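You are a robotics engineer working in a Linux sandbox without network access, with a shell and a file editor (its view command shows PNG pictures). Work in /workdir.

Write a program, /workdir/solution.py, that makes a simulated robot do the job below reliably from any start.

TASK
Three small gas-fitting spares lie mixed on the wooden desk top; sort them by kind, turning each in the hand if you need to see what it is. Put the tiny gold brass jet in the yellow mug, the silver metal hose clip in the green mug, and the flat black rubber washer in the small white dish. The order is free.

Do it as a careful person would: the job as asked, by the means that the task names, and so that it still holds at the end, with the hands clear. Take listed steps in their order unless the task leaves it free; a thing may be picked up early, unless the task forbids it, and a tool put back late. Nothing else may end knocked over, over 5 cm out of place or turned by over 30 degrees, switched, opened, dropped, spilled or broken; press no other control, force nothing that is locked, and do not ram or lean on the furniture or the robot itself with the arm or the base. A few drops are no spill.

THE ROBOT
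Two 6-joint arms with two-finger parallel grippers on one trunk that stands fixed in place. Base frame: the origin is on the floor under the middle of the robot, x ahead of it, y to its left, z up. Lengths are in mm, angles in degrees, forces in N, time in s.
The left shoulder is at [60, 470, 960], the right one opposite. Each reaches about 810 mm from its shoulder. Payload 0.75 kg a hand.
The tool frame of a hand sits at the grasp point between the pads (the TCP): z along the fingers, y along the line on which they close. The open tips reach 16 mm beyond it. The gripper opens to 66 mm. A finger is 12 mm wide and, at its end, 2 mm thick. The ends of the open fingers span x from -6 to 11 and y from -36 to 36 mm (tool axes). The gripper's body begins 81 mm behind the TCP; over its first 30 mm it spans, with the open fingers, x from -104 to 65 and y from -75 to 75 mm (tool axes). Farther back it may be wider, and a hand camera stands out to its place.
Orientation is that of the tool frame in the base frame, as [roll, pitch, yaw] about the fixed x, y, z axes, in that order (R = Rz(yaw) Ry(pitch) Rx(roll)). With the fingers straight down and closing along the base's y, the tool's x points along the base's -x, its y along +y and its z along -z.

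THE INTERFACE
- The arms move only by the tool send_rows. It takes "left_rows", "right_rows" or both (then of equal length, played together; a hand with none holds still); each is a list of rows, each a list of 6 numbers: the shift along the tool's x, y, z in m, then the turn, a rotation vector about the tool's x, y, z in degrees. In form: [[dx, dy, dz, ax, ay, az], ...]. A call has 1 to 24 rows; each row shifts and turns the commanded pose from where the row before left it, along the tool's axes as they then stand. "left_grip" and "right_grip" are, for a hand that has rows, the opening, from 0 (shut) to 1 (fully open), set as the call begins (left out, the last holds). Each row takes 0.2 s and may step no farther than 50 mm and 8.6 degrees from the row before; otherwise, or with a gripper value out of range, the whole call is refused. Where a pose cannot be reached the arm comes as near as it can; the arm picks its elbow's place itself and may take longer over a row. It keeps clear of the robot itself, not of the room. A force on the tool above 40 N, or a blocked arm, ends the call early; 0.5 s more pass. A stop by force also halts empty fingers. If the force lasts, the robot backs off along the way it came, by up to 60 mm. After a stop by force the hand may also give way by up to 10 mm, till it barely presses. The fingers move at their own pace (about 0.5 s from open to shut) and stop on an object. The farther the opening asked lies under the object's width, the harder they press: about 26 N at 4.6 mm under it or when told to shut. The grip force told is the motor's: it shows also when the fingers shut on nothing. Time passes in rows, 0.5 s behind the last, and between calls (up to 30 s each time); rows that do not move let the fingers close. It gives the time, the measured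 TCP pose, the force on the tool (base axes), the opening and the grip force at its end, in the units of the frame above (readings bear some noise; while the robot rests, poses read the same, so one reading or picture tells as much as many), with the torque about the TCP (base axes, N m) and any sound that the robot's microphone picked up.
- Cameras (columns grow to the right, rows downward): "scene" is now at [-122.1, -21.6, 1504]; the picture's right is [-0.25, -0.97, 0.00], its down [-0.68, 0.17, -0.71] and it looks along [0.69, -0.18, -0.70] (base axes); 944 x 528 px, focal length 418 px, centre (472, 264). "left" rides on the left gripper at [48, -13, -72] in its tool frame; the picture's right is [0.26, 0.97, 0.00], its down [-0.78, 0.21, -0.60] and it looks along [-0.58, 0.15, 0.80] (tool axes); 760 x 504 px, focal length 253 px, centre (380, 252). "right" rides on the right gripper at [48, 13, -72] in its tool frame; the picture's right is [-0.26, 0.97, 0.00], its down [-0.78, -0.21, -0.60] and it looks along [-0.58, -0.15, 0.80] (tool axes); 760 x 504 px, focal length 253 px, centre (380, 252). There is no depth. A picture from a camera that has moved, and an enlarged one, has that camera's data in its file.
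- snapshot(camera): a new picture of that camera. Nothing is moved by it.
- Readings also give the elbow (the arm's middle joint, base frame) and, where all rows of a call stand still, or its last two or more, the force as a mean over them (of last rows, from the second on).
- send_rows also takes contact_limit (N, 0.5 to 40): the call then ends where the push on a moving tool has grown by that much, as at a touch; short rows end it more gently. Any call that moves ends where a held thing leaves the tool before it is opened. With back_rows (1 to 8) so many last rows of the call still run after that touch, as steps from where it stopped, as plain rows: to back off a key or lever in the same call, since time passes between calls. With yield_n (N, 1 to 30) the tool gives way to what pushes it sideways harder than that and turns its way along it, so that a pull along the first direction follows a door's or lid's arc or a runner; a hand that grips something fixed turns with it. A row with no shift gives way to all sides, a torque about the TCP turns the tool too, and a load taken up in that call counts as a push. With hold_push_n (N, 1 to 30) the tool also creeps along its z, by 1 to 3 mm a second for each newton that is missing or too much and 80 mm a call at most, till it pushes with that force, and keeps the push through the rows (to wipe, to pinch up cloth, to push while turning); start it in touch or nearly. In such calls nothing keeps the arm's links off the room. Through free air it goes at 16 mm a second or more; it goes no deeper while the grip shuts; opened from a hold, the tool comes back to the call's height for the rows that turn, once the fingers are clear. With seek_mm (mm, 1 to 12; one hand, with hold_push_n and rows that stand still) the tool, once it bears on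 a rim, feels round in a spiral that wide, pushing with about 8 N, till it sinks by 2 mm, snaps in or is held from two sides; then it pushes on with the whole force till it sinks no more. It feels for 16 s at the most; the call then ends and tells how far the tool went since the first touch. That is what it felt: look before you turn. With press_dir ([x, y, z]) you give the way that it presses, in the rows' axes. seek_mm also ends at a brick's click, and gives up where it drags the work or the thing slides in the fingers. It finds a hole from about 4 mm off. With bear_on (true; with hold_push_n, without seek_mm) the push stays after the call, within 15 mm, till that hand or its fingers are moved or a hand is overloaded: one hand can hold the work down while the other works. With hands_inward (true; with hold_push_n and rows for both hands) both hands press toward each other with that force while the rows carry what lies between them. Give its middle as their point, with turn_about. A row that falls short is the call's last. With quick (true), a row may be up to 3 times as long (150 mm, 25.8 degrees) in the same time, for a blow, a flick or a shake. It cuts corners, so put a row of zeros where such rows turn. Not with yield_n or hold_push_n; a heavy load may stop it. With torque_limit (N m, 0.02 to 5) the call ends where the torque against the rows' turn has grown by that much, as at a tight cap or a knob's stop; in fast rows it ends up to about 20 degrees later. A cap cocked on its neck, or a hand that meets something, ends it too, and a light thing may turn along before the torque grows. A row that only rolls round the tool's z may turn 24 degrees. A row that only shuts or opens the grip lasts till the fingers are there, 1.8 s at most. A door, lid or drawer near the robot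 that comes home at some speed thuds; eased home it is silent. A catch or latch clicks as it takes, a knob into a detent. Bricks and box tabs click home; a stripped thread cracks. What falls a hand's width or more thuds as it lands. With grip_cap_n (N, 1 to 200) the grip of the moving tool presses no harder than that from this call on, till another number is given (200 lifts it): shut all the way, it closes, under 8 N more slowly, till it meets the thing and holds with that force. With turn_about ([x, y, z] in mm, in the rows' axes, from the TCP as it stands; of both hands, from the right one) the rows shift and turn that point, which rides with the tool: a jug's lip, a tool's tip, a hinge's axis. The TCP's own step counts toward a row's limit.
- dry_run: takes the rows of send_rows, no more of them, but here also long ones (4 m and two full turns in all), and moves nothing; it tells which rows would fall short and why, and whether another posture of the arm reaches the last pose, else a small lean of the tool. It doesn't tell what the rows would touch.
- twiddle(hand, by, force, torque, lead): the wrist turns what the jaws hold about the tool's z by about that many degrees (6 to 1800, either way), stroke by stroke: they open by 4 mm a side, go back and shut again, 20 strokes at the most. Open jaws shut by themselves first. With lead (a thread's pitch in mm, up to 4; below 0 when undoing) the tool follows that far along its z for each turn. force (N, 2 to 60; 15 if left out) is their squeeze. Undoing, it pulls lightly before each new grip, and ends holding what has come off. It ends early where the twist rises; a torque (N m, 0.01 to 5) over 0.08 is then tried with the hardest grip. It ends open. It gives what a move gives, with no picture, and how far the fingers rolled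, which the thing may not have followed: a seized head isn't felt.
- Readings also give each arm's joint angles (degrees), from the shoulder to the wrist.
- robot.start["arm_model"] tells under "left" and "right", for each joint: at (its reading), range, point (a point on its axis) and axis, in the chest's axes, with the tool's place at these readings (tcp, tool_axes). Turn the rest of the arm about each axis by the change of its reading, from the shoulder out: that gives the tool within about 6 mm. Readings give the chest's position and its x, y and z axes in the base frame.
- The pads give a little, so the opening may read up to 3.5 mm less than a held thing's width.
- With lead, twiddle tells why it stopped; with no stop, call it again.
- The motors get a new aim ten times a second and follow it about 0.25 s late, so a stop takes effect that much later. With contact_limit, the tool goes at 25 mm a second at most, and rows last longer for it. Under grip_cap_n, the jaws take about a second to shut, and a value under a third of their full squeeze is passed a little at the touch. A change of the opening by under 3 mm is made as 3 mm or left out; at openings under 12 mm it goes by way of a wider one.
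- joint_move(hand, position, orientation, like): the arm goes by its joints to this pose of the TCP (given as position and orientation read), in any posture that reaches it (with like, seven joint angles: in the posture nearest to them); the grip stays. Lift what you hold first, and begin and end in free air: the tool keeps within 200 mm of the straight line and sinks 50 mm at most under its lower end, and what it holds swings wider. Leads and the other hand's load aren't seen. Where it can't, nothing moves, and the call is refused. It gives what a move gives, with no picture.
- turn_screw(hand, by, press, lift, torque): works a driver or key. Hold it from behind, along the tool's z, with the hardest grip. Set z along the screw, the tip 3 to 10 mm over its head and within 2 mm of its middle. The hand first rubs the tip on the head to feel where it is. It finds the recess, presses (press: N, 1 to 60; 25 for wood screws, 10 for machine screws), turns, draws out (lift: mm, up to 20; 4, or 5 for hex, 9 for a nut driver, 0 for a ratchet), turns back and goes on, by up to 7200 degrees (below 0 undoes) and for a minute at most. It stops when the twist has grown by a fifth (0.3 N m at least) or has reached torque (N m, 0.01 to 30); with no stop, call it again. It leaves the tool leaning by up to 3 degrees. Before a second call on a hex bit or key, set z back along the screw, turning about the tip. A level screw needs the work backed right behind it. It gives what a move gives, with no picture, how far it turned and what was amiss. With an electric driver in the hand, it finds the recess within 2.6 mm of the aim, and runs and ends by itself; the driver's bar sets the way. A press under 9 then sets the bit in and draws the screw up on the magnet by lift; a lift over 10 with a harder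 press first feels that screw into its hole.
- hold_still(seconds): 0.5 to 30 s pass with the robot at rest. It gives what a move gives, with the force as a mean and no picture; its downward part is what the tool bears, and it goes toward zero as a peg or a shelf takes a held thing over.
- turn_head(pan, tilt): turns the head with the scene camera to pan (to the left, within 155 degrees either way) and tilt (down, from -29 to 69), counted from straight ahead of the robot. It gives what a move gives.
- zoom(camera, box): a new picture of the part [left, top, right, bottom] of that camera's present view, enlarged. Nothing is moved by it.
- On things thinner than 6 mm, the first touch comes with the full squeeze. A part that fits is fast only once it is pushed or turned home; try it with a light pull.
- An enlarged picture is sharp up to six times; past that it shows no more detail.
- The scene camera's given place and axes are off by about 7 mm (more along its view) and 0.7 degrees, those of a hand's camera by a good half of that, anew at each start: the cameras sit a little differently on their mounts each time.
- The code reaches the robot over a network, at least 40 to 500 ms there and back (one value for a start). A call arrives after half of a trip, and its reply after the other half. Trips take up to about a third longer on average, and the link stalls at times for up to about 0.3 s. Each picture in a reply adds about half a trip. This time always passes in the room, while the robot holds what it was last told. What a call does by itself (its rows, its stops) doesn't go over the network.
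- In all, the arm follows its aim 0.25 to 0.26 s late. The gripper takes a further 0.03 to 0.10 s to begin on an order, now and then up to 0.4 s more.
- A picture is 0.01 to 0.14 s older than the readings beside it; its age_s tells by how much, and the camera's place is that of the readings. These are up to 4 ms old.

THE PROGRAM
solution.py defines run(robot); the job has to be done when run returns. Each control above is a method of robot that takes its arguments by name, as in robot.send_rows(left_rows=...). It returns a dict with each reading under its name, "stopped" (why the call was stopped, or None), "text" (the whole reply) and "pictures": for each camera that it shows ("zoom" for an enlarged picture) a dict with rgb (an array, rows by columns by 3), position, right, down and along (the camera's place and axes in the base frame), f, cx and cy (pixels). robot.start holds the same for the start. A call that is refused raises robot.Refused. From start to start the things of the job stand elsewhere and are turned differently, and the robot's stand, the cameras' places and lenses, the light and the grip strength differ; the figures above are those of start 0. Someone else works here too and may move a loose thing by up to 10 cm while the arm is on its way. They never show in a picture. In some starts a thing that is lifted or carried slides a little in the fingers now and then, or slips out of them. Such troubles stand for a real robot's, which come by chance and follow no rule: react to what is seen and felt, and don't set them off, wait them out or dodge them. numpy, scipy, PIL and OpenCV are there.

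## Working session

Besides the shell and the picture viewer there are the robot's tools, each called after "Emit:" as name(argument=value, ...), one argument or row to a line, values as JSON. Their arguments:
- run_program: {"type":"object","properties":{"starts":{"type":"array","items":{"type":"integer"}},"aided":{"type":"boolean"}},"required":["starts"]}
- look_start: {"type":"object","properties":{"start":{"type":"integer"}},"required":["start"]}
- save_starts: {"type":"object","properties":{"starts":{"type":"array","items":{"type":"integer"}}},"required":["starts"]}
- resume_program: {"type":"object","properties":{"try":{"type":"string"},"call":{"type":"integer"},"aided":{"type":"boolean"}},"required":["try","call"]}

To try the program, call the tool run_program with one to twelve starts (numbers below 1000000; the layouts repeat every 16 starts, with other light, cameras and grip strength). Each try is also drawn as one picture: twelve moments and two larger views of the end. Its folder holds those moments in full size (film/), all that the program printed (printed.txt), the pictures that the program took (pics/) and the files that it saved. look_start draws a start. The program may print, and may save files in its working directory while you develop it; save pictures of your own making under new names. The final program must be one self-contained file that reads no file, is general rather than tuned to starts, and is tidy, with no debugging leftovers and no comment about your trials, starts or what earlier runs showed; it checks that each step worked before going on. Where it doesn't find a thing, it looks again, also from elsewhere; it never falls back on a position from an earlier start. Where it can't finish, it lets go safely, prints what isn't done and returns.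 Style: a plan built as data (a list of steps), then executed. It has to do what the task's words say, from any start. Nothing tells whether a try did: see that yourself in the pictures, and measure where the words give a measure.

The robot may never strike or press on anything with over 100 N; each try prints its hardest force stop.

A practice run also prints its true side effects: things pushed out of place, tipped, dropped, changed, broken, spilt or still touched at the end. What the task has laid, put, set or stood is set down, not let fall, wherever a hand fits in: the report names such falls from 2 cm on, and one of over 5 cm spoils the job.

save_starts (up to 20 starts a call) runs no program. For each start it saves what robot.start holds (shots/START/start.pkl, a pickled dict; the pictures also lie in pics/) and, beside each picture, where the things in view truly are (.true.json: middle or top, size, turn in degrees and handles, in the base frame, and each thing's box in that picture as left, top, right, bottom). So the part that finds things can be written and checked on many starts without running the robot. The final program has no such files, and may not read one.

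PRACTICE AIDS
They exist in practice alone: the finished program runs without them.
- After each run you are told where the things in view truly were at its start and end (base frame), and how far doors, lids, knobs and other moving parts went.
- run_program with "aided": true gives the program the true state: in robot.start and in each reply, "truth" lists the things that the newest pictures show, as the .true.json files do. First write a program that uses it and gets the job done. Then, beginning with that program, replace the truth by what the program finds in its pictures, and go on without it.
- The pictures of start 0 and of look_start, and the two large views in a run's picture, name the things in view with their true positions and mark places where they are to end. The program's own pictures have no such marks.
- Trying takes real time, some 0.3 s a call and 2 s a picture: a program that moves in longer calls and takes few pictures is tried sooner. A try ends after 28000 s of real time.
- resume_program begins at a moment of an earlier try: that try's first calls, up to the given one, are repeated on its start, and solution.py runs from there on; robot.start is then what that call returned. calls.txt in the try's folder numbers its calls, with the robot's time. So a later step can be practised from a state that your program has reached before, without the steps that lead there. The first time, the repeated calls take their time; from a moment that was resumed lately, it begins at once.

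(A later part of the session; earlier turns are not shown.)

```bash
cd /workdir && cat src/c_hand.py src/d_arm.py
```

```text
# ---------------------------------------------------------------- the hand's shape (tool frame)

TIP = np.array([7.0, 0.0, 16.0])    # between the fingers' lower corners; the hand is steered by this point
WRIST = np.array([0.0, 0.0, -200.0])
FINGER = np.array([[0.0, 20.0, 45.0, 70.0],         # distance from the end
                   [7.0, 11.7, 18.5, 31.0],         # x on the camera's side
                   [-2.6, -9.2, -22.0, -36.0],      # x on the other side
                   [0.0, 1.6, 3.0, 3.0],            # y of the inner face, beyond half the gap
                   [1.9, 9.2, 19.5, 30.0]])         # y of the outer face


def finger(gap, sign, lengths):
    """Corners of a finger's cross-sections at these distances from its end: inner pair first, then outer."""
    front, back, inner, outer = (np.interp(lengths, FINGER[0], line) for line in FINGER[1:])
    x = np.stack([front, back, front, back], -1)
    y = gap / 2 + np.stack([inner, inner, outer, outer], -1)
    return np.stack([x, sign * y, TIP[2] - np.asarray(lengths)[:, None] + 0 * x], -1)


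def block(xs, ys, zs):
    return np.stack(np.meshgrid(xs, ys, zs), -1).reshape(-1, 3).astype(float)


def hand_points(gap):
    """Points on the fingers, their rail, the camera and the mount behind."""
    fingers = [finger(gap, sign, np.arange(0, 86, 6)).reshape(-1, 3) for sign in (-1, 1)]
    return np.vstack(fingers + [block([-33, 0, 30], np.linspace(-75, 75, 11), [-74, -104]),
                                block([39, 67], [-27, 0, 27], [-64, -92]),
                                block([-125, -92, -60], [-25, 0, 25], [-99, -144])])


def camera_error(view, tcp, turn, gap):
    """How far the hand camera sits from where it is said to, by the outline of the dark fingertips."""
    red = view.colours(0.15 * view.scale(tcp))[0][..., 0].copy()
    share = np.linspace(0.1, 0.9, 8)[:, None]
    lines = []
    for sign in (-1, 1):
        sections = finger(gap, sign, np.linspace(0, 16, 8))
        end = sections[0, 0] + share * (sections[0, 1] - sections[0, 0])
        lines += [(tcp + line @ turn.T)[::sign] for line in (sections[::-1, 2], end, sections[:, 1])]
    ray = unit(tcp - view.place)
    error, match = np.zeros(3), 0.0
    for edge, spread in ((3.0, 3.0), (1.2, 1.2), (0.4, 0.5)):
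        def shifts(trials):
            return error + trials[:, :3] + trials[:, 3:] * ray

        def score(trials):
            pairs = [view.across(red, line - shifts(trials)[:, None], (-edge, edge)) for line in lines]
            return seen_mean(np.hstack([np.tanh((outer - inner) / 0.6) for inner, outer in pairs]), 1.0)

        best, match = maximise(score, np.zeros(4), [spread] * 4, rounds=8)
        error = shifts(best[None])[0]
    return turn.T @ error, match


# ---------------------------------------------------------------- moving

Pose = namedtuple('Pose', 'tip turn')


def posture(azimuth, lean):
    """Fingers down, leaning out toward the azimuth, closing along a level line; the camera is on the near side."""
    return rotation([0, 0, azimuth]) @ rotation([0, -lean, 0]) @ np.diag([-1.0, 1.0, -1.0])


def lean_of(pose):
    return float(np.degrees(np.arccos(min(1.0, -pose.turn[2, 2]))))


def between(start, end, shares):
    twist = rotation_vector(end.turn @ start.turn.T)
    return [Pose(start.tip + share * (end.tip - start.tip), rotation(share * twist) @ start.turn) for share in shares]


def placed(points, pose):
    """Tool-frame points in the base frame."""
    return pose.tip + (points - TIP) @ pose.turn.T


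def zoom_on(robot, camera, pixels, size):
    """The most enlarged picture that holds these pixels."""
    size = np.array(size, float)
    low, high = np.clip(pixels.min(0), 0, size), np.clip(pixels.max(0), 0, size)
    half = size / 2 * np.clip(((high - low) / size).max(), 1 / 6, 1)
    middle = np.clip((low + high) / 2, half, size - half)
    box = [int(round(value)) for value in np.r_[middle - half, middle + half]]
    return View(robot.zoom(camera=camera, box=box)['pictures']['zoom'])


class Arm:
    """Drives one arm joint by joint, so that each joint's friction can be allowed for."""

    JOINTS = [0, 1, 3, 4, 5, 6]
    # How far each joint's command leads it while it turns down (first row) or up; refined with every move.
    LEAD = np.array([[-0.15, -2.5, -0.8, -0.2, -0.5, -0.2], [0.15, -0.2, 0.3, 0.2, 0.3, 0.2]])
    REACH = 595.0
    STRAIGHTEST_ELBOW = 20.0
    OPENING = 66.0

    def __init__(self, robot, side):
        self.robot, self.side = robot, side
        model, chest = robot.start['arm_model'][side], np.array(robot.start['chest position'])
        self.axes, self.zero, self.range = (np.array(model[key])[self.JOINTS] for key in ('axis', 'at', 'range'))
        self.range[2, 0] = self.STRAIGHTEST_ELBOW
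        self.pivots = np.array(model['point'])[self.JOINTS] + chest
        self.shoulder = self.pivots[1]
        turn = np.array(model['tool_axes']).T
        self.home = Pose(model['tcp'] + chest + turn @ TIP, Rotation.from_matrix(turn).as_matrix())
        self.lead = self.LEAD.copy()
        self.load = None
        self.read(robot.start)
        self.command, self.in_step = self.joints, False
        self.lens = View(robot.start['pictures'][side])
        self.lens.place = TIP + (self.lens.place - self.pose.tip) @ self.pose.turn
        self.lens.axes = self.lens.axes @ self.pose.turn
        self.lens_error, self.lens_match = np.zeros(3), 0.0

    def forward(self, joints):
        """The hand's pose at these joint angles, and how it changes with each of them."""
        turn, shift, axes, pivots = np.eye(3), np.zeros(3), [], []
        for axis, pivot, angle in zip(self.axes, self.pivots, joints - self.zero):
            axes.append(turn @ axis)
            pivots.append(turn @ pivot + shift)
            swing = rotation(axes[-1] * angle)
            turn, shift = swing @ turn, swing @ (shift - pivots[-1]) + pivots[-1]
        tip = turn @ self.home.tip + shift
        slopes = np.hstack([np.radians(np.cross(axes, tip - pivots)), axes]).T
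        return Pose(tip, turn @ self.home.turn), slopes

    def solve(self, pose, joints):
        for _ in range(20):
            reached, slopes = self.forward(joints)
            error = np.r_[pose.tip - reached.tip, rotation_vector(pose.turn @ reached.turn.T)]
            if np.abs(error).max() < 0.01:
                break
            step = np.linalg.solve(slopes.T @ slopes + 1e-4 * np.eye(6), slopes.T @ error)
            joints = np.clip(joints + step / max(1, np.abs(step).max() / 15), *self.range.T)
        return joints

    def read(self, reply):
        turn = Rotation.from_euler('xyz', reply[self.side + '_orientation'], degrees=True).as_matrix()
        self.pose = Pose(reply[self.side + '_position'] + turn @ TIP, turn)
        self.gap = reply[self.side + '_finger_gap']
        self.joints = self.solve(self.pose, np.array(reply[self.side + '_joint angles'])[self.JOINTS])

    def azimuth(self, place):
        return float(np.degrees(np.arctan2(place[1] - self.shoulder[1], place[0] - self.shoulder[0])))

    def reaches(self, pose, spare_reach=0.0):
        return np.linalg.norm(placed(WRIST, pose) - self.shoulder) < self.REACH - spare_reach

    def least_lean(self, tip, azimuth=None, lean=0.0):
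        """The hand has to lean outward to get to far places."""
        azimuth = self.azimuth(tip) if azimuth is None else azimuth
        while lean < 65 and not self.reaches(Pose(tip, posture(azimuth, lean))):
            lean += 1
        return lean

    def pose_at(self, tip, lean, azimuth=None):
        azimuth = self.azimuth(tip) if azimuth is None else azimuth
        return Pose(tip, posture(azimuth, self.least_lean(tip, azimuth, lean)))

    def rows_to(self, command):
        old, new = self.forward(self.command)[0], self.forward(command)[0]
        angle = np.linalg.norm(rotation_vector(old.turn.T @ new.turn))
        count = int(max(np.linalg.norm(placed(0, new) - placed(0, old)) / 45, angle / 8)) + 1
        poses = between(old, new, np.linspace(0, 1, count + 1))
        self.command = command
        return [np.r_[(placed(0, b) - placed(0, a)) @ a.turn / 1000, rotation_vector(a.turn.T @ b.turn)].tolist()
                for a, b in zip(poses, poses[1:])]

    def send(self, rows, opening=None):
        grip = {} if opening is None else {self.side + '_grip': float(np.clip(opening / self.OPENING, 0, 1))}
        for first in range(0, len(rows), 24):
            reply = self.robot.send_rows(**{self.side + '_rows': rows[first:first + 24]}, **grip)
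            self.read(reply)
            if reply['stopped']:
                self.command, self.in_step = self.joints + self.lead.mean(0), False
            if self.load is not None and self.gap < 1.5:
                self.load = None
                raise Setback('it slipped out of the fingers')
            if reply['stopped']:
                raise Setback('the arm was stopped: ' + str(reply['stopped']))

    def move(self, pose, pace=35.0, opening=None, free=True):
        """Straight to a pose, easing in and out; pace is the greatest step per row."""
        start = self.joints
        angle = np.linalg.norm(rotation_vector(pose.turn @ self.pose.turn.T))
        count = int(1.5 * max(np.linalg.norm(pose.tip - self.pose.tip), 5 * angle) / pace) + 2
        goal, aim, way, lead, rows = start, start, np.zeros(6), self.command - start, []
        for point in between(self.pose, pose, (1 - np.cos(np.linspace(0, np.pi, count + 1)[1:])) / 2):
            goal = self.solve(point, goal)
            turning = (np.abs(goal - aim) > 0.05) | (way * (goal - aim) > 0)
            way, aim = np.where(turning, np.sign(goal - aim), way), np.where(turning, goal, aim)
            lead = np.select([way < 0, way > 0], self.lead, lead)
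            rows += self.rows_to(aim + lead)
        self.send(rows + [[0.0] * 6], opening)
        if free and self.in_step and pace <= 30:
            self.learn(way, self.joints - start)

    def learn(self, way, moved):
        lead = self.command - self.joints
        for row, sign in enumerate((-1, 1)):
            shown = (way == sign) & ((np.abs(moved) > 0.1) | (sign * (lead - self.lead[row]) > 0))
            self.lead[row] += 0.8 * shown * (lead - self.lead[row])
        leeway = 0.8 + 0.4 * (self.LEAD[1] - self.LEAD[0])
        self.lead = np.clip(self.lead, self.LEAD - leeway, self.LEAD + leeway)

    def settle(self, pose, within, pace=12.0):
        for _ in range(4):
            self.move(pose, pace)
            if np.linalg.norm(self.pose.tip - pose.tip) < within:
                return

    def rise_to(self, height, pace=25.0):
        tip, across = self.pose.tip, self.pose.turn[:, 1]
        if tip[2] < height:
            azimuth = np.degrees(np.arctan2(-across[0], across[1]))
            self.move(self.pose_at(np.r_[tip[:2], height], lean_of(self.pose), azimuth), pace)

    def touch_down(self, pose, lowest):
        """Sink from a pose in short steps until the hand stays behind, then take the pressure off."""
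        tip = pose.tip
        while tip[2] > lowest:
            before, tip = self.pose.tip[2], tip - 3.5 * UP
            self.move(Pose(tip, pose.turn), 4.0, free=False)
            if self.pose.tip[2] - tip[2] > 3.5 and before - self.pose.tip[2] < 1.8:
                self.send(self.rows_to(self.joints + self.lead.mean(0)))
                return self.pose.tip[2]
        raise Setback('no surface was felt')

    def open_to(self, opening):
        self.load = None
        self.send([[0.0] * 6] * 2, opening)

    def park(self):
        """Out of the head camera's view and clear of the other arm."""
        pose = self.pose_at(self.shoulder + [200, -0.28 * self.shoulder[1], 115], 0)
        if np.linalg.norm(self.pose.tip - pose.tip) > 40:
            self.move(pose, 42.0)
        if not self.in_step:
            joints = self.solve(pose, self.joints)
            angles = Rotation.from_matrix(pose.turn).as_euler('xyz', degrees=True)
            self.read(self.robot.joint_move(hand=self.side, position=placed(0, pose).tolist(),
                                            orientation=angles.tolist(), like=np.insert(joints, 2, 0).tolist()))
            self.command, self.in_step = joints, True

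    def look(self, points=None):
        """A picture from the hand with the fingers masked: wide, or enlarged to hold these points and the tips."""
        fingers = [finger(self.gap, sign, [0, 18, 45]) for sign in (-1, 1)]
        if points is None:
            view = View(self.robot.snapshot(camera=self.side)['pictures'][self.side])
        else:
            ends = np.vstack([part[:2].reshape(-1, 3) for part in fingers])
            local = np.vstack([TIP + (points - self.pose.tip) @ self.pose.turn, ends]) - self.lens_error
            view = zoom_on(self.robot, self.side, self.lens.pixels(local), self.lens.hidden.shape[::-1])
        view.place, view.axes = placed(self.lens.place, self.pose), self.lens.axes @ self.pose.turn.T
        if points is not None and self.load is None:
            error, match = camera_error(view, placed(0, self.pose), self.pose.turn, self.gap)
            if match > max(self.lens_match, 0.4):
                self.lens_error, self.lens_match = error, match
        view.place = view.place + self.pose.turn @ self.lens_error
        for part, sign in zip(fingers, (-1, 1)):
            view.hide(placed(part.reshape(-1, 3), self.pose), 0.4)
            view.hide(placed(block([-25, 23], sign * (self.gap / 2 + np.array([4, 27])), [-29, -54]), self.pose), 0.4)
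        if self.load is not None:
            view.hide(placed(self.load, self.pose), 1.0)
        return view
```

```bash
cd /workdir && cat src/e_desk.py src/f_job.py
```

```text
# ---------------------------------------------------------------- the desk as the head camera shows it

def find(view, thing, low, high, level):
    """The thing's place on the desk between two corners, or None."""
    lookalike = find(view, WASHER, low - 10, high + 10, level) if thing == CLIP else None
    if lookalike is not None:
        view.hide(cylinder(lookalike, WASHER.radius, WASHER.height), 1.5)
    step = 5.0 if thing in VESSELS else thing.edge
    sighting = search(view, thing, grid(low, high, step, level).reshape(-1, 3), step)
    return sighting.place if sighting.match >= thing.sure else None


def find_near(view, thing, place, span):
    return find(view, thing, place - span, place + span, place[2])


def outside(sideways, above):
    """Distance from an upright body, given the distances from its side and its top."""
    return np.hypot(np.maximum(sideways, 0), np.maximum(above, 0)) + np.minimum(np.maximum(sideways, above), 0)


class Desk:
    """Where the things stand and where the wood is bare."""

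    CELL = 3.0

    def __init__(self, view, level):
        self.level, self.places, self.handles = level, {}, {}
        self.cells = grid(*WORK_AREA, self.CELL, level)
        self.bare, self.painted, self.light = self.surface(view)
        self.add(view, VESSELS)

    def surface(self, view):
        light, warm, gold = view.colours(1.5)
        maps = (woodiness(warm, gold), sum(mug_colour(mug, warm, gold) for mug in MUGS), light[..., 0].copy())
        wood, paint, red = (view.sample(image, view.pixels(self.cells)) for image in maps)
        return wood > 0.5, paint > 0.9, red

    def add(self, view, things):
        """Look in a picture for those of these things whose place is not yet known."""
        for thing in things:
            if thing in self.places:
                continue
            if thing in HOMES:
                for vessel in set(VESSELS) & set(self.places):
                    view.hide(cylinder(self.places[vessel] + UP * 15, vessel.radius, vessel.height - 15), 1.0)
            place = find(view, thing, *WORK_AREA, self.level)
            if place is not None:
                self.add_place(thing, place, handle_direction(view, thing, place) if thing in MUGS else None)

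    def add_place(self, thing, place, handle):
        self.places[thing] = place
        if handle is not None:
            self.handles[thing] = handle

    def has_changed(self, view, spare):
        """Has the spare or a vessel been moved? What the arm covers in the picture tells nothing."""
        bare, painted, light = self.surface(view)
        kernel = np.ones((5, 5), np.uint8)
        was_bare, was_covered = (cv2.erode(mask.astype(np.uint8), kernel) > 0 for mask in (self.bare, ~self.bare))
        lit = light > np.median(self.light[self.bare]) - 0.6
        if ((was_covered & bare & lit) | (was_bare & painted)).sum() * self.CELL ** 2 > 500:
            return True
        place = find_near(view, spare, self.places[spare], 50)
        return place is not None and apart(place, self.places[spare]) > 8

    def room(self, spare, past_edge=False):
        """Gives, for any points, how far bare wood extends round them once this spare is taken away."""
        bare = self.bare.copy()
        if spare in self.places:
            bare[apart(self.cells, self.places[spare]) < 24] = True
        for thing in set(self.places) - {spare}:
            bare[apart(self.cells, self.places[thing]) < max(thing.radius, 12)] = False
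        bare = cv2.medianBlur(bare.astype(np.uint8), 3)
        if past_edge:
            bare[np.cumsum(bare, 0) < 3] = 1
        room = cv2.distanceTransform(bare, cv2.DIST_L2, 5) - cv2.distanceTransform(1 - bare, cv2.DIST_L2, 5)

        def at(points):
            index = np.clip(np.rint((points[..., :2] - WORK_AREA[0]) / self.CELL), 0, np.array(bare.shape) - 1)
            return room[index[..., 0].astype(int), index[..., 1].astype(int)] * self.CELL
        return at

    def clearance(self, points, room=None, inside=None):
        """Least distance of these points from the vessels and, with room, from whatever else lies about."""
        height = points[..., 2] - self.level
        gaps = [outside(room(points), height - CLUTTER_HEIGHT)] if room else []
        for vessel in VESSELS:
            if vessel in self.places:
                sideways = apart(points, self.places[vessel]) - vessel.radius
                if vessel == inside:
                    sideways = np.maximum(sideways, -RIM_WIDTH - sideways)
                gaps.append(outside(sideways, height - vessel.height))
        for mug, way in self.handles.items():
            gaps += [outside(apart(points, self.places[mug] + way * out) - 9, height - 86) for out in (52, 67)]
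        return float(np.min(gaps)) if gaps else np.inf

    def way_to(self, arm, start, goal, stand_off, room):
        """A turning point and an end short of the goal, such that whatever slips on the way lands on bare wood."""
        turns = self.cells[::6, ::6].reshape(-1, 3)
        ends = goal + unit(turns - goal) * stand_off
        share = np.linspace(0, 1, 12)[:, None, None]
        track = np.vstack([start + share * (turns - start), turns + share * (ends - turns)])
        facing = unit(goal - ends) @ heading(arm.azimuth(goal))
        cost = apart(start, turns) + apart(turns, ends) + 30 * np.maximum(30 - room(track), 0).mean(0) - 60 * facing
        return turns[np.argmin(cost)], ends[np.argmin(cost)]

    def free_spot(self, arms, room):
        """A roomy place that all these arms reach."""
        spots = self.cells[::3, ::3].reshape(-1, 3)
        stretch = np.max([apart(spots, arm.shoulder) for arm in arms], 0)
        crowding = np.max([130 - apart(spots, place) for thing, place in self.places.items() if thing in VESSELS]
                          + [np.zeros(len(spots))], 0)
        return spots[np.argmin(stretch + 8 * np.maximum(40 - room(spots), 0) + crowding)]


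# ---------------------------------------------------------------- choosing how to take and to let go

Grasp = namedtuple('Grasp', 'arm azimuth lean')
OPENINGS = {WASHER: 37.0, JET: 30.0, CLIP: 39.0}
HELD_GAPS = {WASHER: (1.5, 24.0), JET: (4.0, 17.0), CLIP: (4.0, 28.0)}


def grasp_pose(spare, place, azimuth, lean, height=0.0):
    """The pose that holds the spare in the middle of the pads' lowest part, or one backed off along the fingers."""
    turn = posture(azimuth, lean)
    lead = 5 * max(0.0, 1 - lean / (40 if spare == WASHER else 65))
    return Pose(place - lead * heading(azimuth) + turn[:, 2] * height / turn[2, 2], turn)


def lean_into(arm, vessel, place):
    return arm.least_lean(place + UP * (vessel.height + 10))


def serves(arm, arms, vessel, place):
    """Can this arm get into the vessel, or at least as well as the other one?"""
    return lean_into(arm, vessel, place) <= max(36 if vessel == DISH else 48,
                                                min(lean_into(other, vessel, place) for other in arms))


def choose_grasp(desk, arms, spare):
    place, vessel, room = desk.places[spare], HOMES[spare], desk.room(spare, past_edge=True)
    hand, options = hand_points(OPENINGS[spare]), []
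    for arm in arms:
        onward = 0.2 * lean_into(arm, vessel, desk.places[vessel])
        if not serves(arm, arms, vessel, desk.places[vessel]):
            onward += 16
        for swivel in range(-90, 91, 15):
            azimuth = arm.azimuth(place) + swivel
            for lean in range(0, 44, 3):
                poses = [grasp_pose(spare, place, azimuth, lean, height) for height in (0, 20, 45, 80, SAFE_HEIGHT)]
                if all(arm.reaches(pose, 6) for pose in poses):
                    clearance = desk.clearance(np.array([placed(hand, pose) for pose in poses]), room)
                    cost = 0.4 * abs(lean - 8) + max(lean - 26, 0) + 0.08 * abs(swivel) + 2.5 * max(16 - clearance, 0)
                    options.append((cost + onward, Grasp(arm, azimuth, lean)))
    if not options:
        raise Setback('it lies out of reach')
    return min(options, key=lambda option: option[0])[1]


def choose_release(desk, arm, vessel, held_lean):
    """Poses over the vessel's mouth and as deep inside it as the opening fingers fit, in the desk's frame."""
    place, hand = desk.places[vessel], np.vstack([hand_points(arm.gap + 7), arm.load])
    depths = [vessel.height - DISH_FLOOR] if vessel == DISH else np.arange(40, -21, -4)
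    options = []
    for swivel in (-20, 0, 20):
        azimuth = arm.azimuth(place) + swivel
        least = arm.least_lean(place + UP * (vessel.height + 10), azimuth, 5)
        for lean in least + np.arange(0, 21, 5):
            turn = posture(azimuth, lean)
            inward = -UP if vessel == DISH else turn[:, 2] / -turn[2, 2]
            for ahead in np.arange(-21, 13, 3):
                mouth = place + UP * vessel.height + ahead * heading(azimuth)
                for depth in depths:
                    poses = [Pose(mouth + inward * way, turn) for way in np.linspace(min(-14, depth), depth, 4)]
                    clearance = desk.clearance(np.array([placed(hand, pose) for pose in poses]), inside=vessel)
                    if clearance > 6:
                        break
                astray = apart(placed(arm.load, poses[-1]).mean(0), place)
                cost = (-depth + 5 * max(7 - clearance, 0) + 0.05 * abs(swivel) + 0.4 * astray + 3 * max(astray - 14, 0)
                        + (0.3 * abs(lean - held_lean) if vessel == DISH else 0.1 * lean)
                        + 100 * (not all(arm.reaches(pose) for pose in poses)))
                options.append((cost, poses[0], poses[-1]))
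    return min(options, key=lambda option: option[0])[1:]


# ---------------------------------------------------------------- the job

class Sorter:
    def __init__(self, robot):
        self.robot = robot
        self.arms = [Arm(robot, side) for side in ('left', 'right')]
        self.level = DESK_HEIGHT
        self.head = self.desk = self.grasp = self.entry = self.deepest = None
        self.offset = np.zeros(3)    # from the head camera's places to those of the arm at work
        self.sorted, self.over_mouth, self.mirages = set(), set(), []

    def head_view(self, low, high, height):
        corners = block([low[0], high[0]], [low[1], high[1]], [self.level, self.level + height])
        view = zoom_on(self.robot, 'scene', self.head.pixels(corners), self.head.hidden.shape[::-1])
        for place in self.mirages:
            view.hide(cylinder(place, 8, 8), 1.0)
        return view

    def withdraw(self):
        for arm in self.arms:
            arm.rise_to(self.level + SAFE_HEIGHT + 15)
            arm.park()

    def survey(self, wanted):
        """Map the desk. What is wanted and not seen at once is sought in closer pictures."""
        self.withdraw()
        if self.head is None:
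            sight = np.r_[WORK_AREA.mean(0), self.level] - self.robot.start['pictures']['scene']['position']
            self.robot.turn_head(pan=float(np.degrees(np.arctan2(sight[1], sight[0]))),
                                 tilt=float(np.degrees(np.arcsin(-unit(sight)[2]))))
            self.head = View(self.robot.snapshot(camera='scene')['pictures']['scene'])
        view = self.head_view(*WORK_AREA, 70)
        self.desk = Desk(view, self.level)
        self.desk.add(view, HOMES)
        for low in grid(WORK_AREA[0], WORK_AREA[1] - 100, 210, 0).reshape(-1, 3):
            if any(thing not in self.desk.places for thing in wanted):
                self.desk.add(self.head_view(low - 15, low + 235, 15), wanted)
        self.sorted -= set(self.desk.places)

    def sweep(self, wanted):
        """Seek with the hand cameras, which see behind the vessels too."""
        for spot in block([450, 600], [-260, -110, 30, 170], [self.level + 160]):
            if all(thing in self.desk.places for thing in wanted):
                break
            arm = min(self.arms, key=lambda arm: apart(arm.shoulder, spot))
            for other in self.arms:
                if other is not arm:
                    other.park()
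            arm.move(arm.pose_at(spot, 20), opening=Arm.OPENING)
            self.desk.add(arm.look(), wanted)
        self.withdraw()

    def locate(self, spare):
        wanted = [HOMES[spare], spare]
        self.survey(wanted)
        if spare not in self.desk.places and spare in self.over_mouth:
            self.sorted.add(spare)
            return
        self.sweep(wanted)
        for thing in wanted:
            if thing not in self.desk.places:
                raise Setback(f'the {thing.name} is not to be seen')
        self.over_mouth.discard(spare)
        self.grasp = choose_grasp(self.desk, self.arms, spare)

    def aim(self, spare, place, height):
        arm, azimuth, lean = self.grasp
        while lean < 46 and not arm.reaches(grasp_pose(spare, place, azimuth, lean, height)):
            lean += 1
        return grasp_pose(spare, place, azimuth, lean, height)

    def sight_spare(self, spare, place, span):
        view = self.grasp.arm.look(cylinder(place, span + 1.5 * spare.radius, spare.height))
        return view, find_near(view, spare, place, span)

    def approach(self, spare):
        """Come down on the spare by stages, correcting the aim from a picture at each."""
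        arm, surveyed = self.grasp.arm, self.desk.places[spare]
        arm.move(self.aim(spare, surveyed, SAFE_HEIGHT + 5), opening=OPENINGS[spare])
        if self.desk.has_changed(self.head_view(*WORK_AREA, 70), spare):
            raise Setback('something on the desk was moved')
        _, place = self.sight_spare(spare, surveyed, 45)
        if place is None:
            self.mirages.append(surveyed)
            raise Setback('the hand camera does not show it')
        for height in (SAFE_HEIGHT - 10, 75, 42, 18):
            arm.settle(self.aim(spare, place, height), 5, 15)
            if height < 100:
                _, place = self.sight_spare(spare, place, 10 + 0.12 * height)
            if place is None:
                raise Setback('it is no longer under the fingers')
        self.offset = place - surveyed

    def land(self, spare):
        """Stand the fingertips on the desk on either side of the spare."""
        arm, place, levelling = self.grasp.arm, self.desk.places[spare] + self.offset, np.eye(3)
        forward, height = heading(self.grasp.azimuth), 11.0
        across = np.cross(UP, forward)
        if spare == WASHER:
            view, place = self.sight_spare(spare, place, 10)
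            if place is None:
                raise Setback('it is no longer under the fingers')
            roll = np.degrees(measure(view, spare, place).axis @ across)
            levelling = rotation(-np.clip(roll, -7, 7) * forward)
        for _ in range(5):
            tip, turn = self.aim(spare, place, 0)
            above = Pose(tip + height * UP, levelling @ turn)
            arm.settle(above, 1.5, 8)
            place[2] = arm.touch_down(above, self.level - 25)
            if abs(place[2] - self.level) > 18:
                raise Setback('the hand met something other than the desk')
            _, place = self.sight_spare(spare, place, 12)
            if place is None:
                raise Setback('it is no longer between the fingers')
            error = self.aim(spare, place, 0).tip - arm.pose.tip
            if abs(error @ forward) < 1.8 and abs(error @ across) < 3.5:
                self.offset = place - self.desk.places[spare]
                return
            height = 5.0
            arm.move(Pose(arm.pose.tip + height * UP, above.turn), 5, free=False)
        raise Setback('the fingers could not be set round it')

    def grip(self, spare):
        arm, place = self.grasp.arm, self.desk.places[spare] + self.offset
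        arm.open_to(0)
        least, most = HELD_GAPS[spare]
        if not least < arm.gap < most:
            arm.open_to(OPENINGS[spare])
            raise Setback('the fingers did not close on it')
        foot = (place - arm.pose.tip) * [1, 1, 0]
        arm.load = (TIP + cylinder(foot, spare.radius + 1, spare.height) @ arm.pose.turn) - [0, foot @ arm.pose.turn[:, 1], 0]
        arm.move(Pose(arm.pose.tip + 25 * UP, arm.pose.turn), 8)

    def travel(self, spare, goal, stand_off, lean, height):
        """Carry the spare toward a place on the desk, as low as the things in the way allow."""
        arm, desk = self.grasp.arm, self.desk
        hand = hand_points(arm.gap)
        start = np.r_[(arm.pose.tip - self.offset)[:2], self.level]
        turn, end = desk.way_to(arm, start, goal, stand_off, desk.room(spare))
        for height in (height, SAFE_HEIGHT):
            first = Pose(start + UP * height, arm.pose.turn)
            poses = [arm.pose_at(turn + UP * height, (lean + self.grasp.lean) / 2), arm.pose_at(end + UP * height, lean)]
            path = [pose for leg in zip([first] + poses, poses) for pose in between(*leg, np.linspace(0, 1, 10))]
            if desk.clearance(np.array([placed(hand, pose) for pose in path])) > 22:
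                break
        arm.rise_to(self.level + self.offset[2] + height)
        for pose in poses:
            arm.move(self.shifted(pose), 28)

    def set_down(self, spare, arms):
        arm = self.grasp.arm
        spot = self.desk.free_spot(arms, self.desk.room(spare))
        self.travel(spare, spot, 0, self.grasp.lean, 55)
        above = arm.pose_at(spot + self.offset + 12 * UP, self.grasp.lean)
        arm.settle(above, 3)
        arm.touch_down(above, self.level - 25)
        arm.open_to(OPENINGS[spare])

    def sight_vessel(self, vessel, span):
        """Measure the vessel from the hand; gives how far its rim lies from where it was thought to, or None."""
        expected = self.desk.places[vessel] + self.offset
        view = self.grasp.arm.look()
        place = find_near(view, vessel, expected, 25)
        if place is None and span > 25:
            place = find_near(view, vessel, expected, span)
        if place is None:
            return None
        fit = measure(view, vessel, place)
        return fit.place + (fit.axis - UP) * vessel.height - expected

    def shifted(self, pose):
        return Pose(pose.tip + self.offset, pose.turn)

    def carry(self, spare):
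        """Bring the spare over its vessel, or to the other arm if only that one reaches the vessel."""
        arm, vessel, desk = self.grasp.arm, HOMES[spare], self.desk
        for _ in range(4):
            now = Desk(self.head_view(*WORK_AREA, 70), self.level)
            for thing, place in now.places.items():
                if thing not in desk.places or apart(place, desk.places[thing]) > 8:
                    desk.add_place(thing, place, now.handles.get(thing))
            if not serves(arm, self.arms, vessel, desk.places[vessel]):
                self.set_down(spare, self.arms)
                raise Setback('it was put down for the other hand')
            self.entry, self.deepest = choose_release(desk, arm, vessel, self.grasp.lean)
            self.travel(spare, desk.places[vessel], vessel.radius + 36, lean_of(self.entry), vessel.height + 22)
            self.over_mouth.add(spare)
            arm.move(self.shifted(Pose(self.entry.tip + 8 * UP, self.entry.turn)), 22)
            error = self.sight_vessel(vessel, 115)
            if error is not None and np.linalg.norm(error) < 25:
                self.offset = self.offset + error
                return
            self.over_mouth.discard(spare)
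            if error is not None:
                desk.add_place(vessel, desk.places[vessel] + error * [1, 1, 0], desk.handles.get(vessel))
            else:
                self.travel(spare, desk.free_spot([arm], desk.room(spare)), 0, self.grasp.lean, 55)
        raise Setback(f'the {vessel.name} is not where it was')

    def put(self, spare):
        """Lower the spare into its vessel and let go."""
        arm, vessel = self.grasp.arm, HOMES[spare]
        entry, deepest = self.shifted(self.entry), self.shifted(self.deepest)
        arm.settle(entry, 2.5)
        if vessel == DISH:
            above = Pose(deepest.tip + 8 * UP, deepest.turn)
            arm.settle(above, 3, 8)
            arm.touch_down(above, above.tip[2] - 25)
        else:
            arm.move(deepest, 8, free=False)
        place = find_near(arm.look(), vessel, self.desk.places[vessel] + self.offset, 20)
        if place is None or apart(placed(arm.load, arm.pose).mean(0), place) > vessel.radius - 12:
            arm.move(entry, 10, free=False)
            raise Setback(f'the fingers are not in the {vessel.name}')
        arm.open_to(arm.gap + 9)
        arm.move(entry, 10, free=False)

    def confirm(self, spare):
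        """The washer has to show in the dish; what went into a mug has to be gone from the fingers."""
        arm, vessel = self.grasp.arm, HOMES[spare]
        if vessel == DISH:
            floor = self.desk.places[vessel] + self.offset + UP * DISH_FLOOR
            if self.sight_spare(spare, floor, 30)[1] is None:
                raise Setback('it does not show in the dish')
        else:
            arm.open_to(0)
            if arm.gap > 1.5:
                arm.open_to(OPENINGS[spare])
                raise Setback('it stuck to the fingers')
        self.sorted.add(spare)

    def recover(self, spare):
        """After a setback, put down whatever is still held."""
        for arm in self.arms:
            if arm.load is not None:
                self.set_down(spare, [arm])


Step = namedtuple('Step', 'action spare')
ACTIONS = (Sorter.locate, Sorter.approach, Sorter.land, Sorter.grip, Sorter.carry, Sorter.put, Sorter.confirm)
PLAN = [Step(action, spare) for spare in HOMES for action in ACTIONS]


def execute(sorter, plan):
    """One pass through the plan. After a setback, the rest of that spare's steps wait for the next pass."""
    waiting = set()
    for action, spare in plan:
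        if spare in sorter.sorted or spare in waiting:
            continue
        try:
            action(sorter, spare)
        except (Setback, sorter.robot.Refused) as trouble:
            print(f'{spare.name}: {trouble}')
            waiting.add(spare)
            try:
                sorter.recover(spare)
            except (Setback, sorter.robot.Refused) as trouble:
                print(f'{spare.name}: {trouble}')


def run(robot):
    sorter = Sorter(robot)
    for _ in range(ATTEMPTS):
        execute(sorter, PLAN)
        if len(sorter.sorted) == len(HOMES):
            sorter.survey([])
            if len(sorter.sorted) == len(HOMES):
                break
    sorter.withdraw()
    for spare, vessel in HOMES.items():
        print(f'{"Done" if spare in sorter.sorted else "NOT DONE"}: {spare.name} into the {vessel.name}')
```

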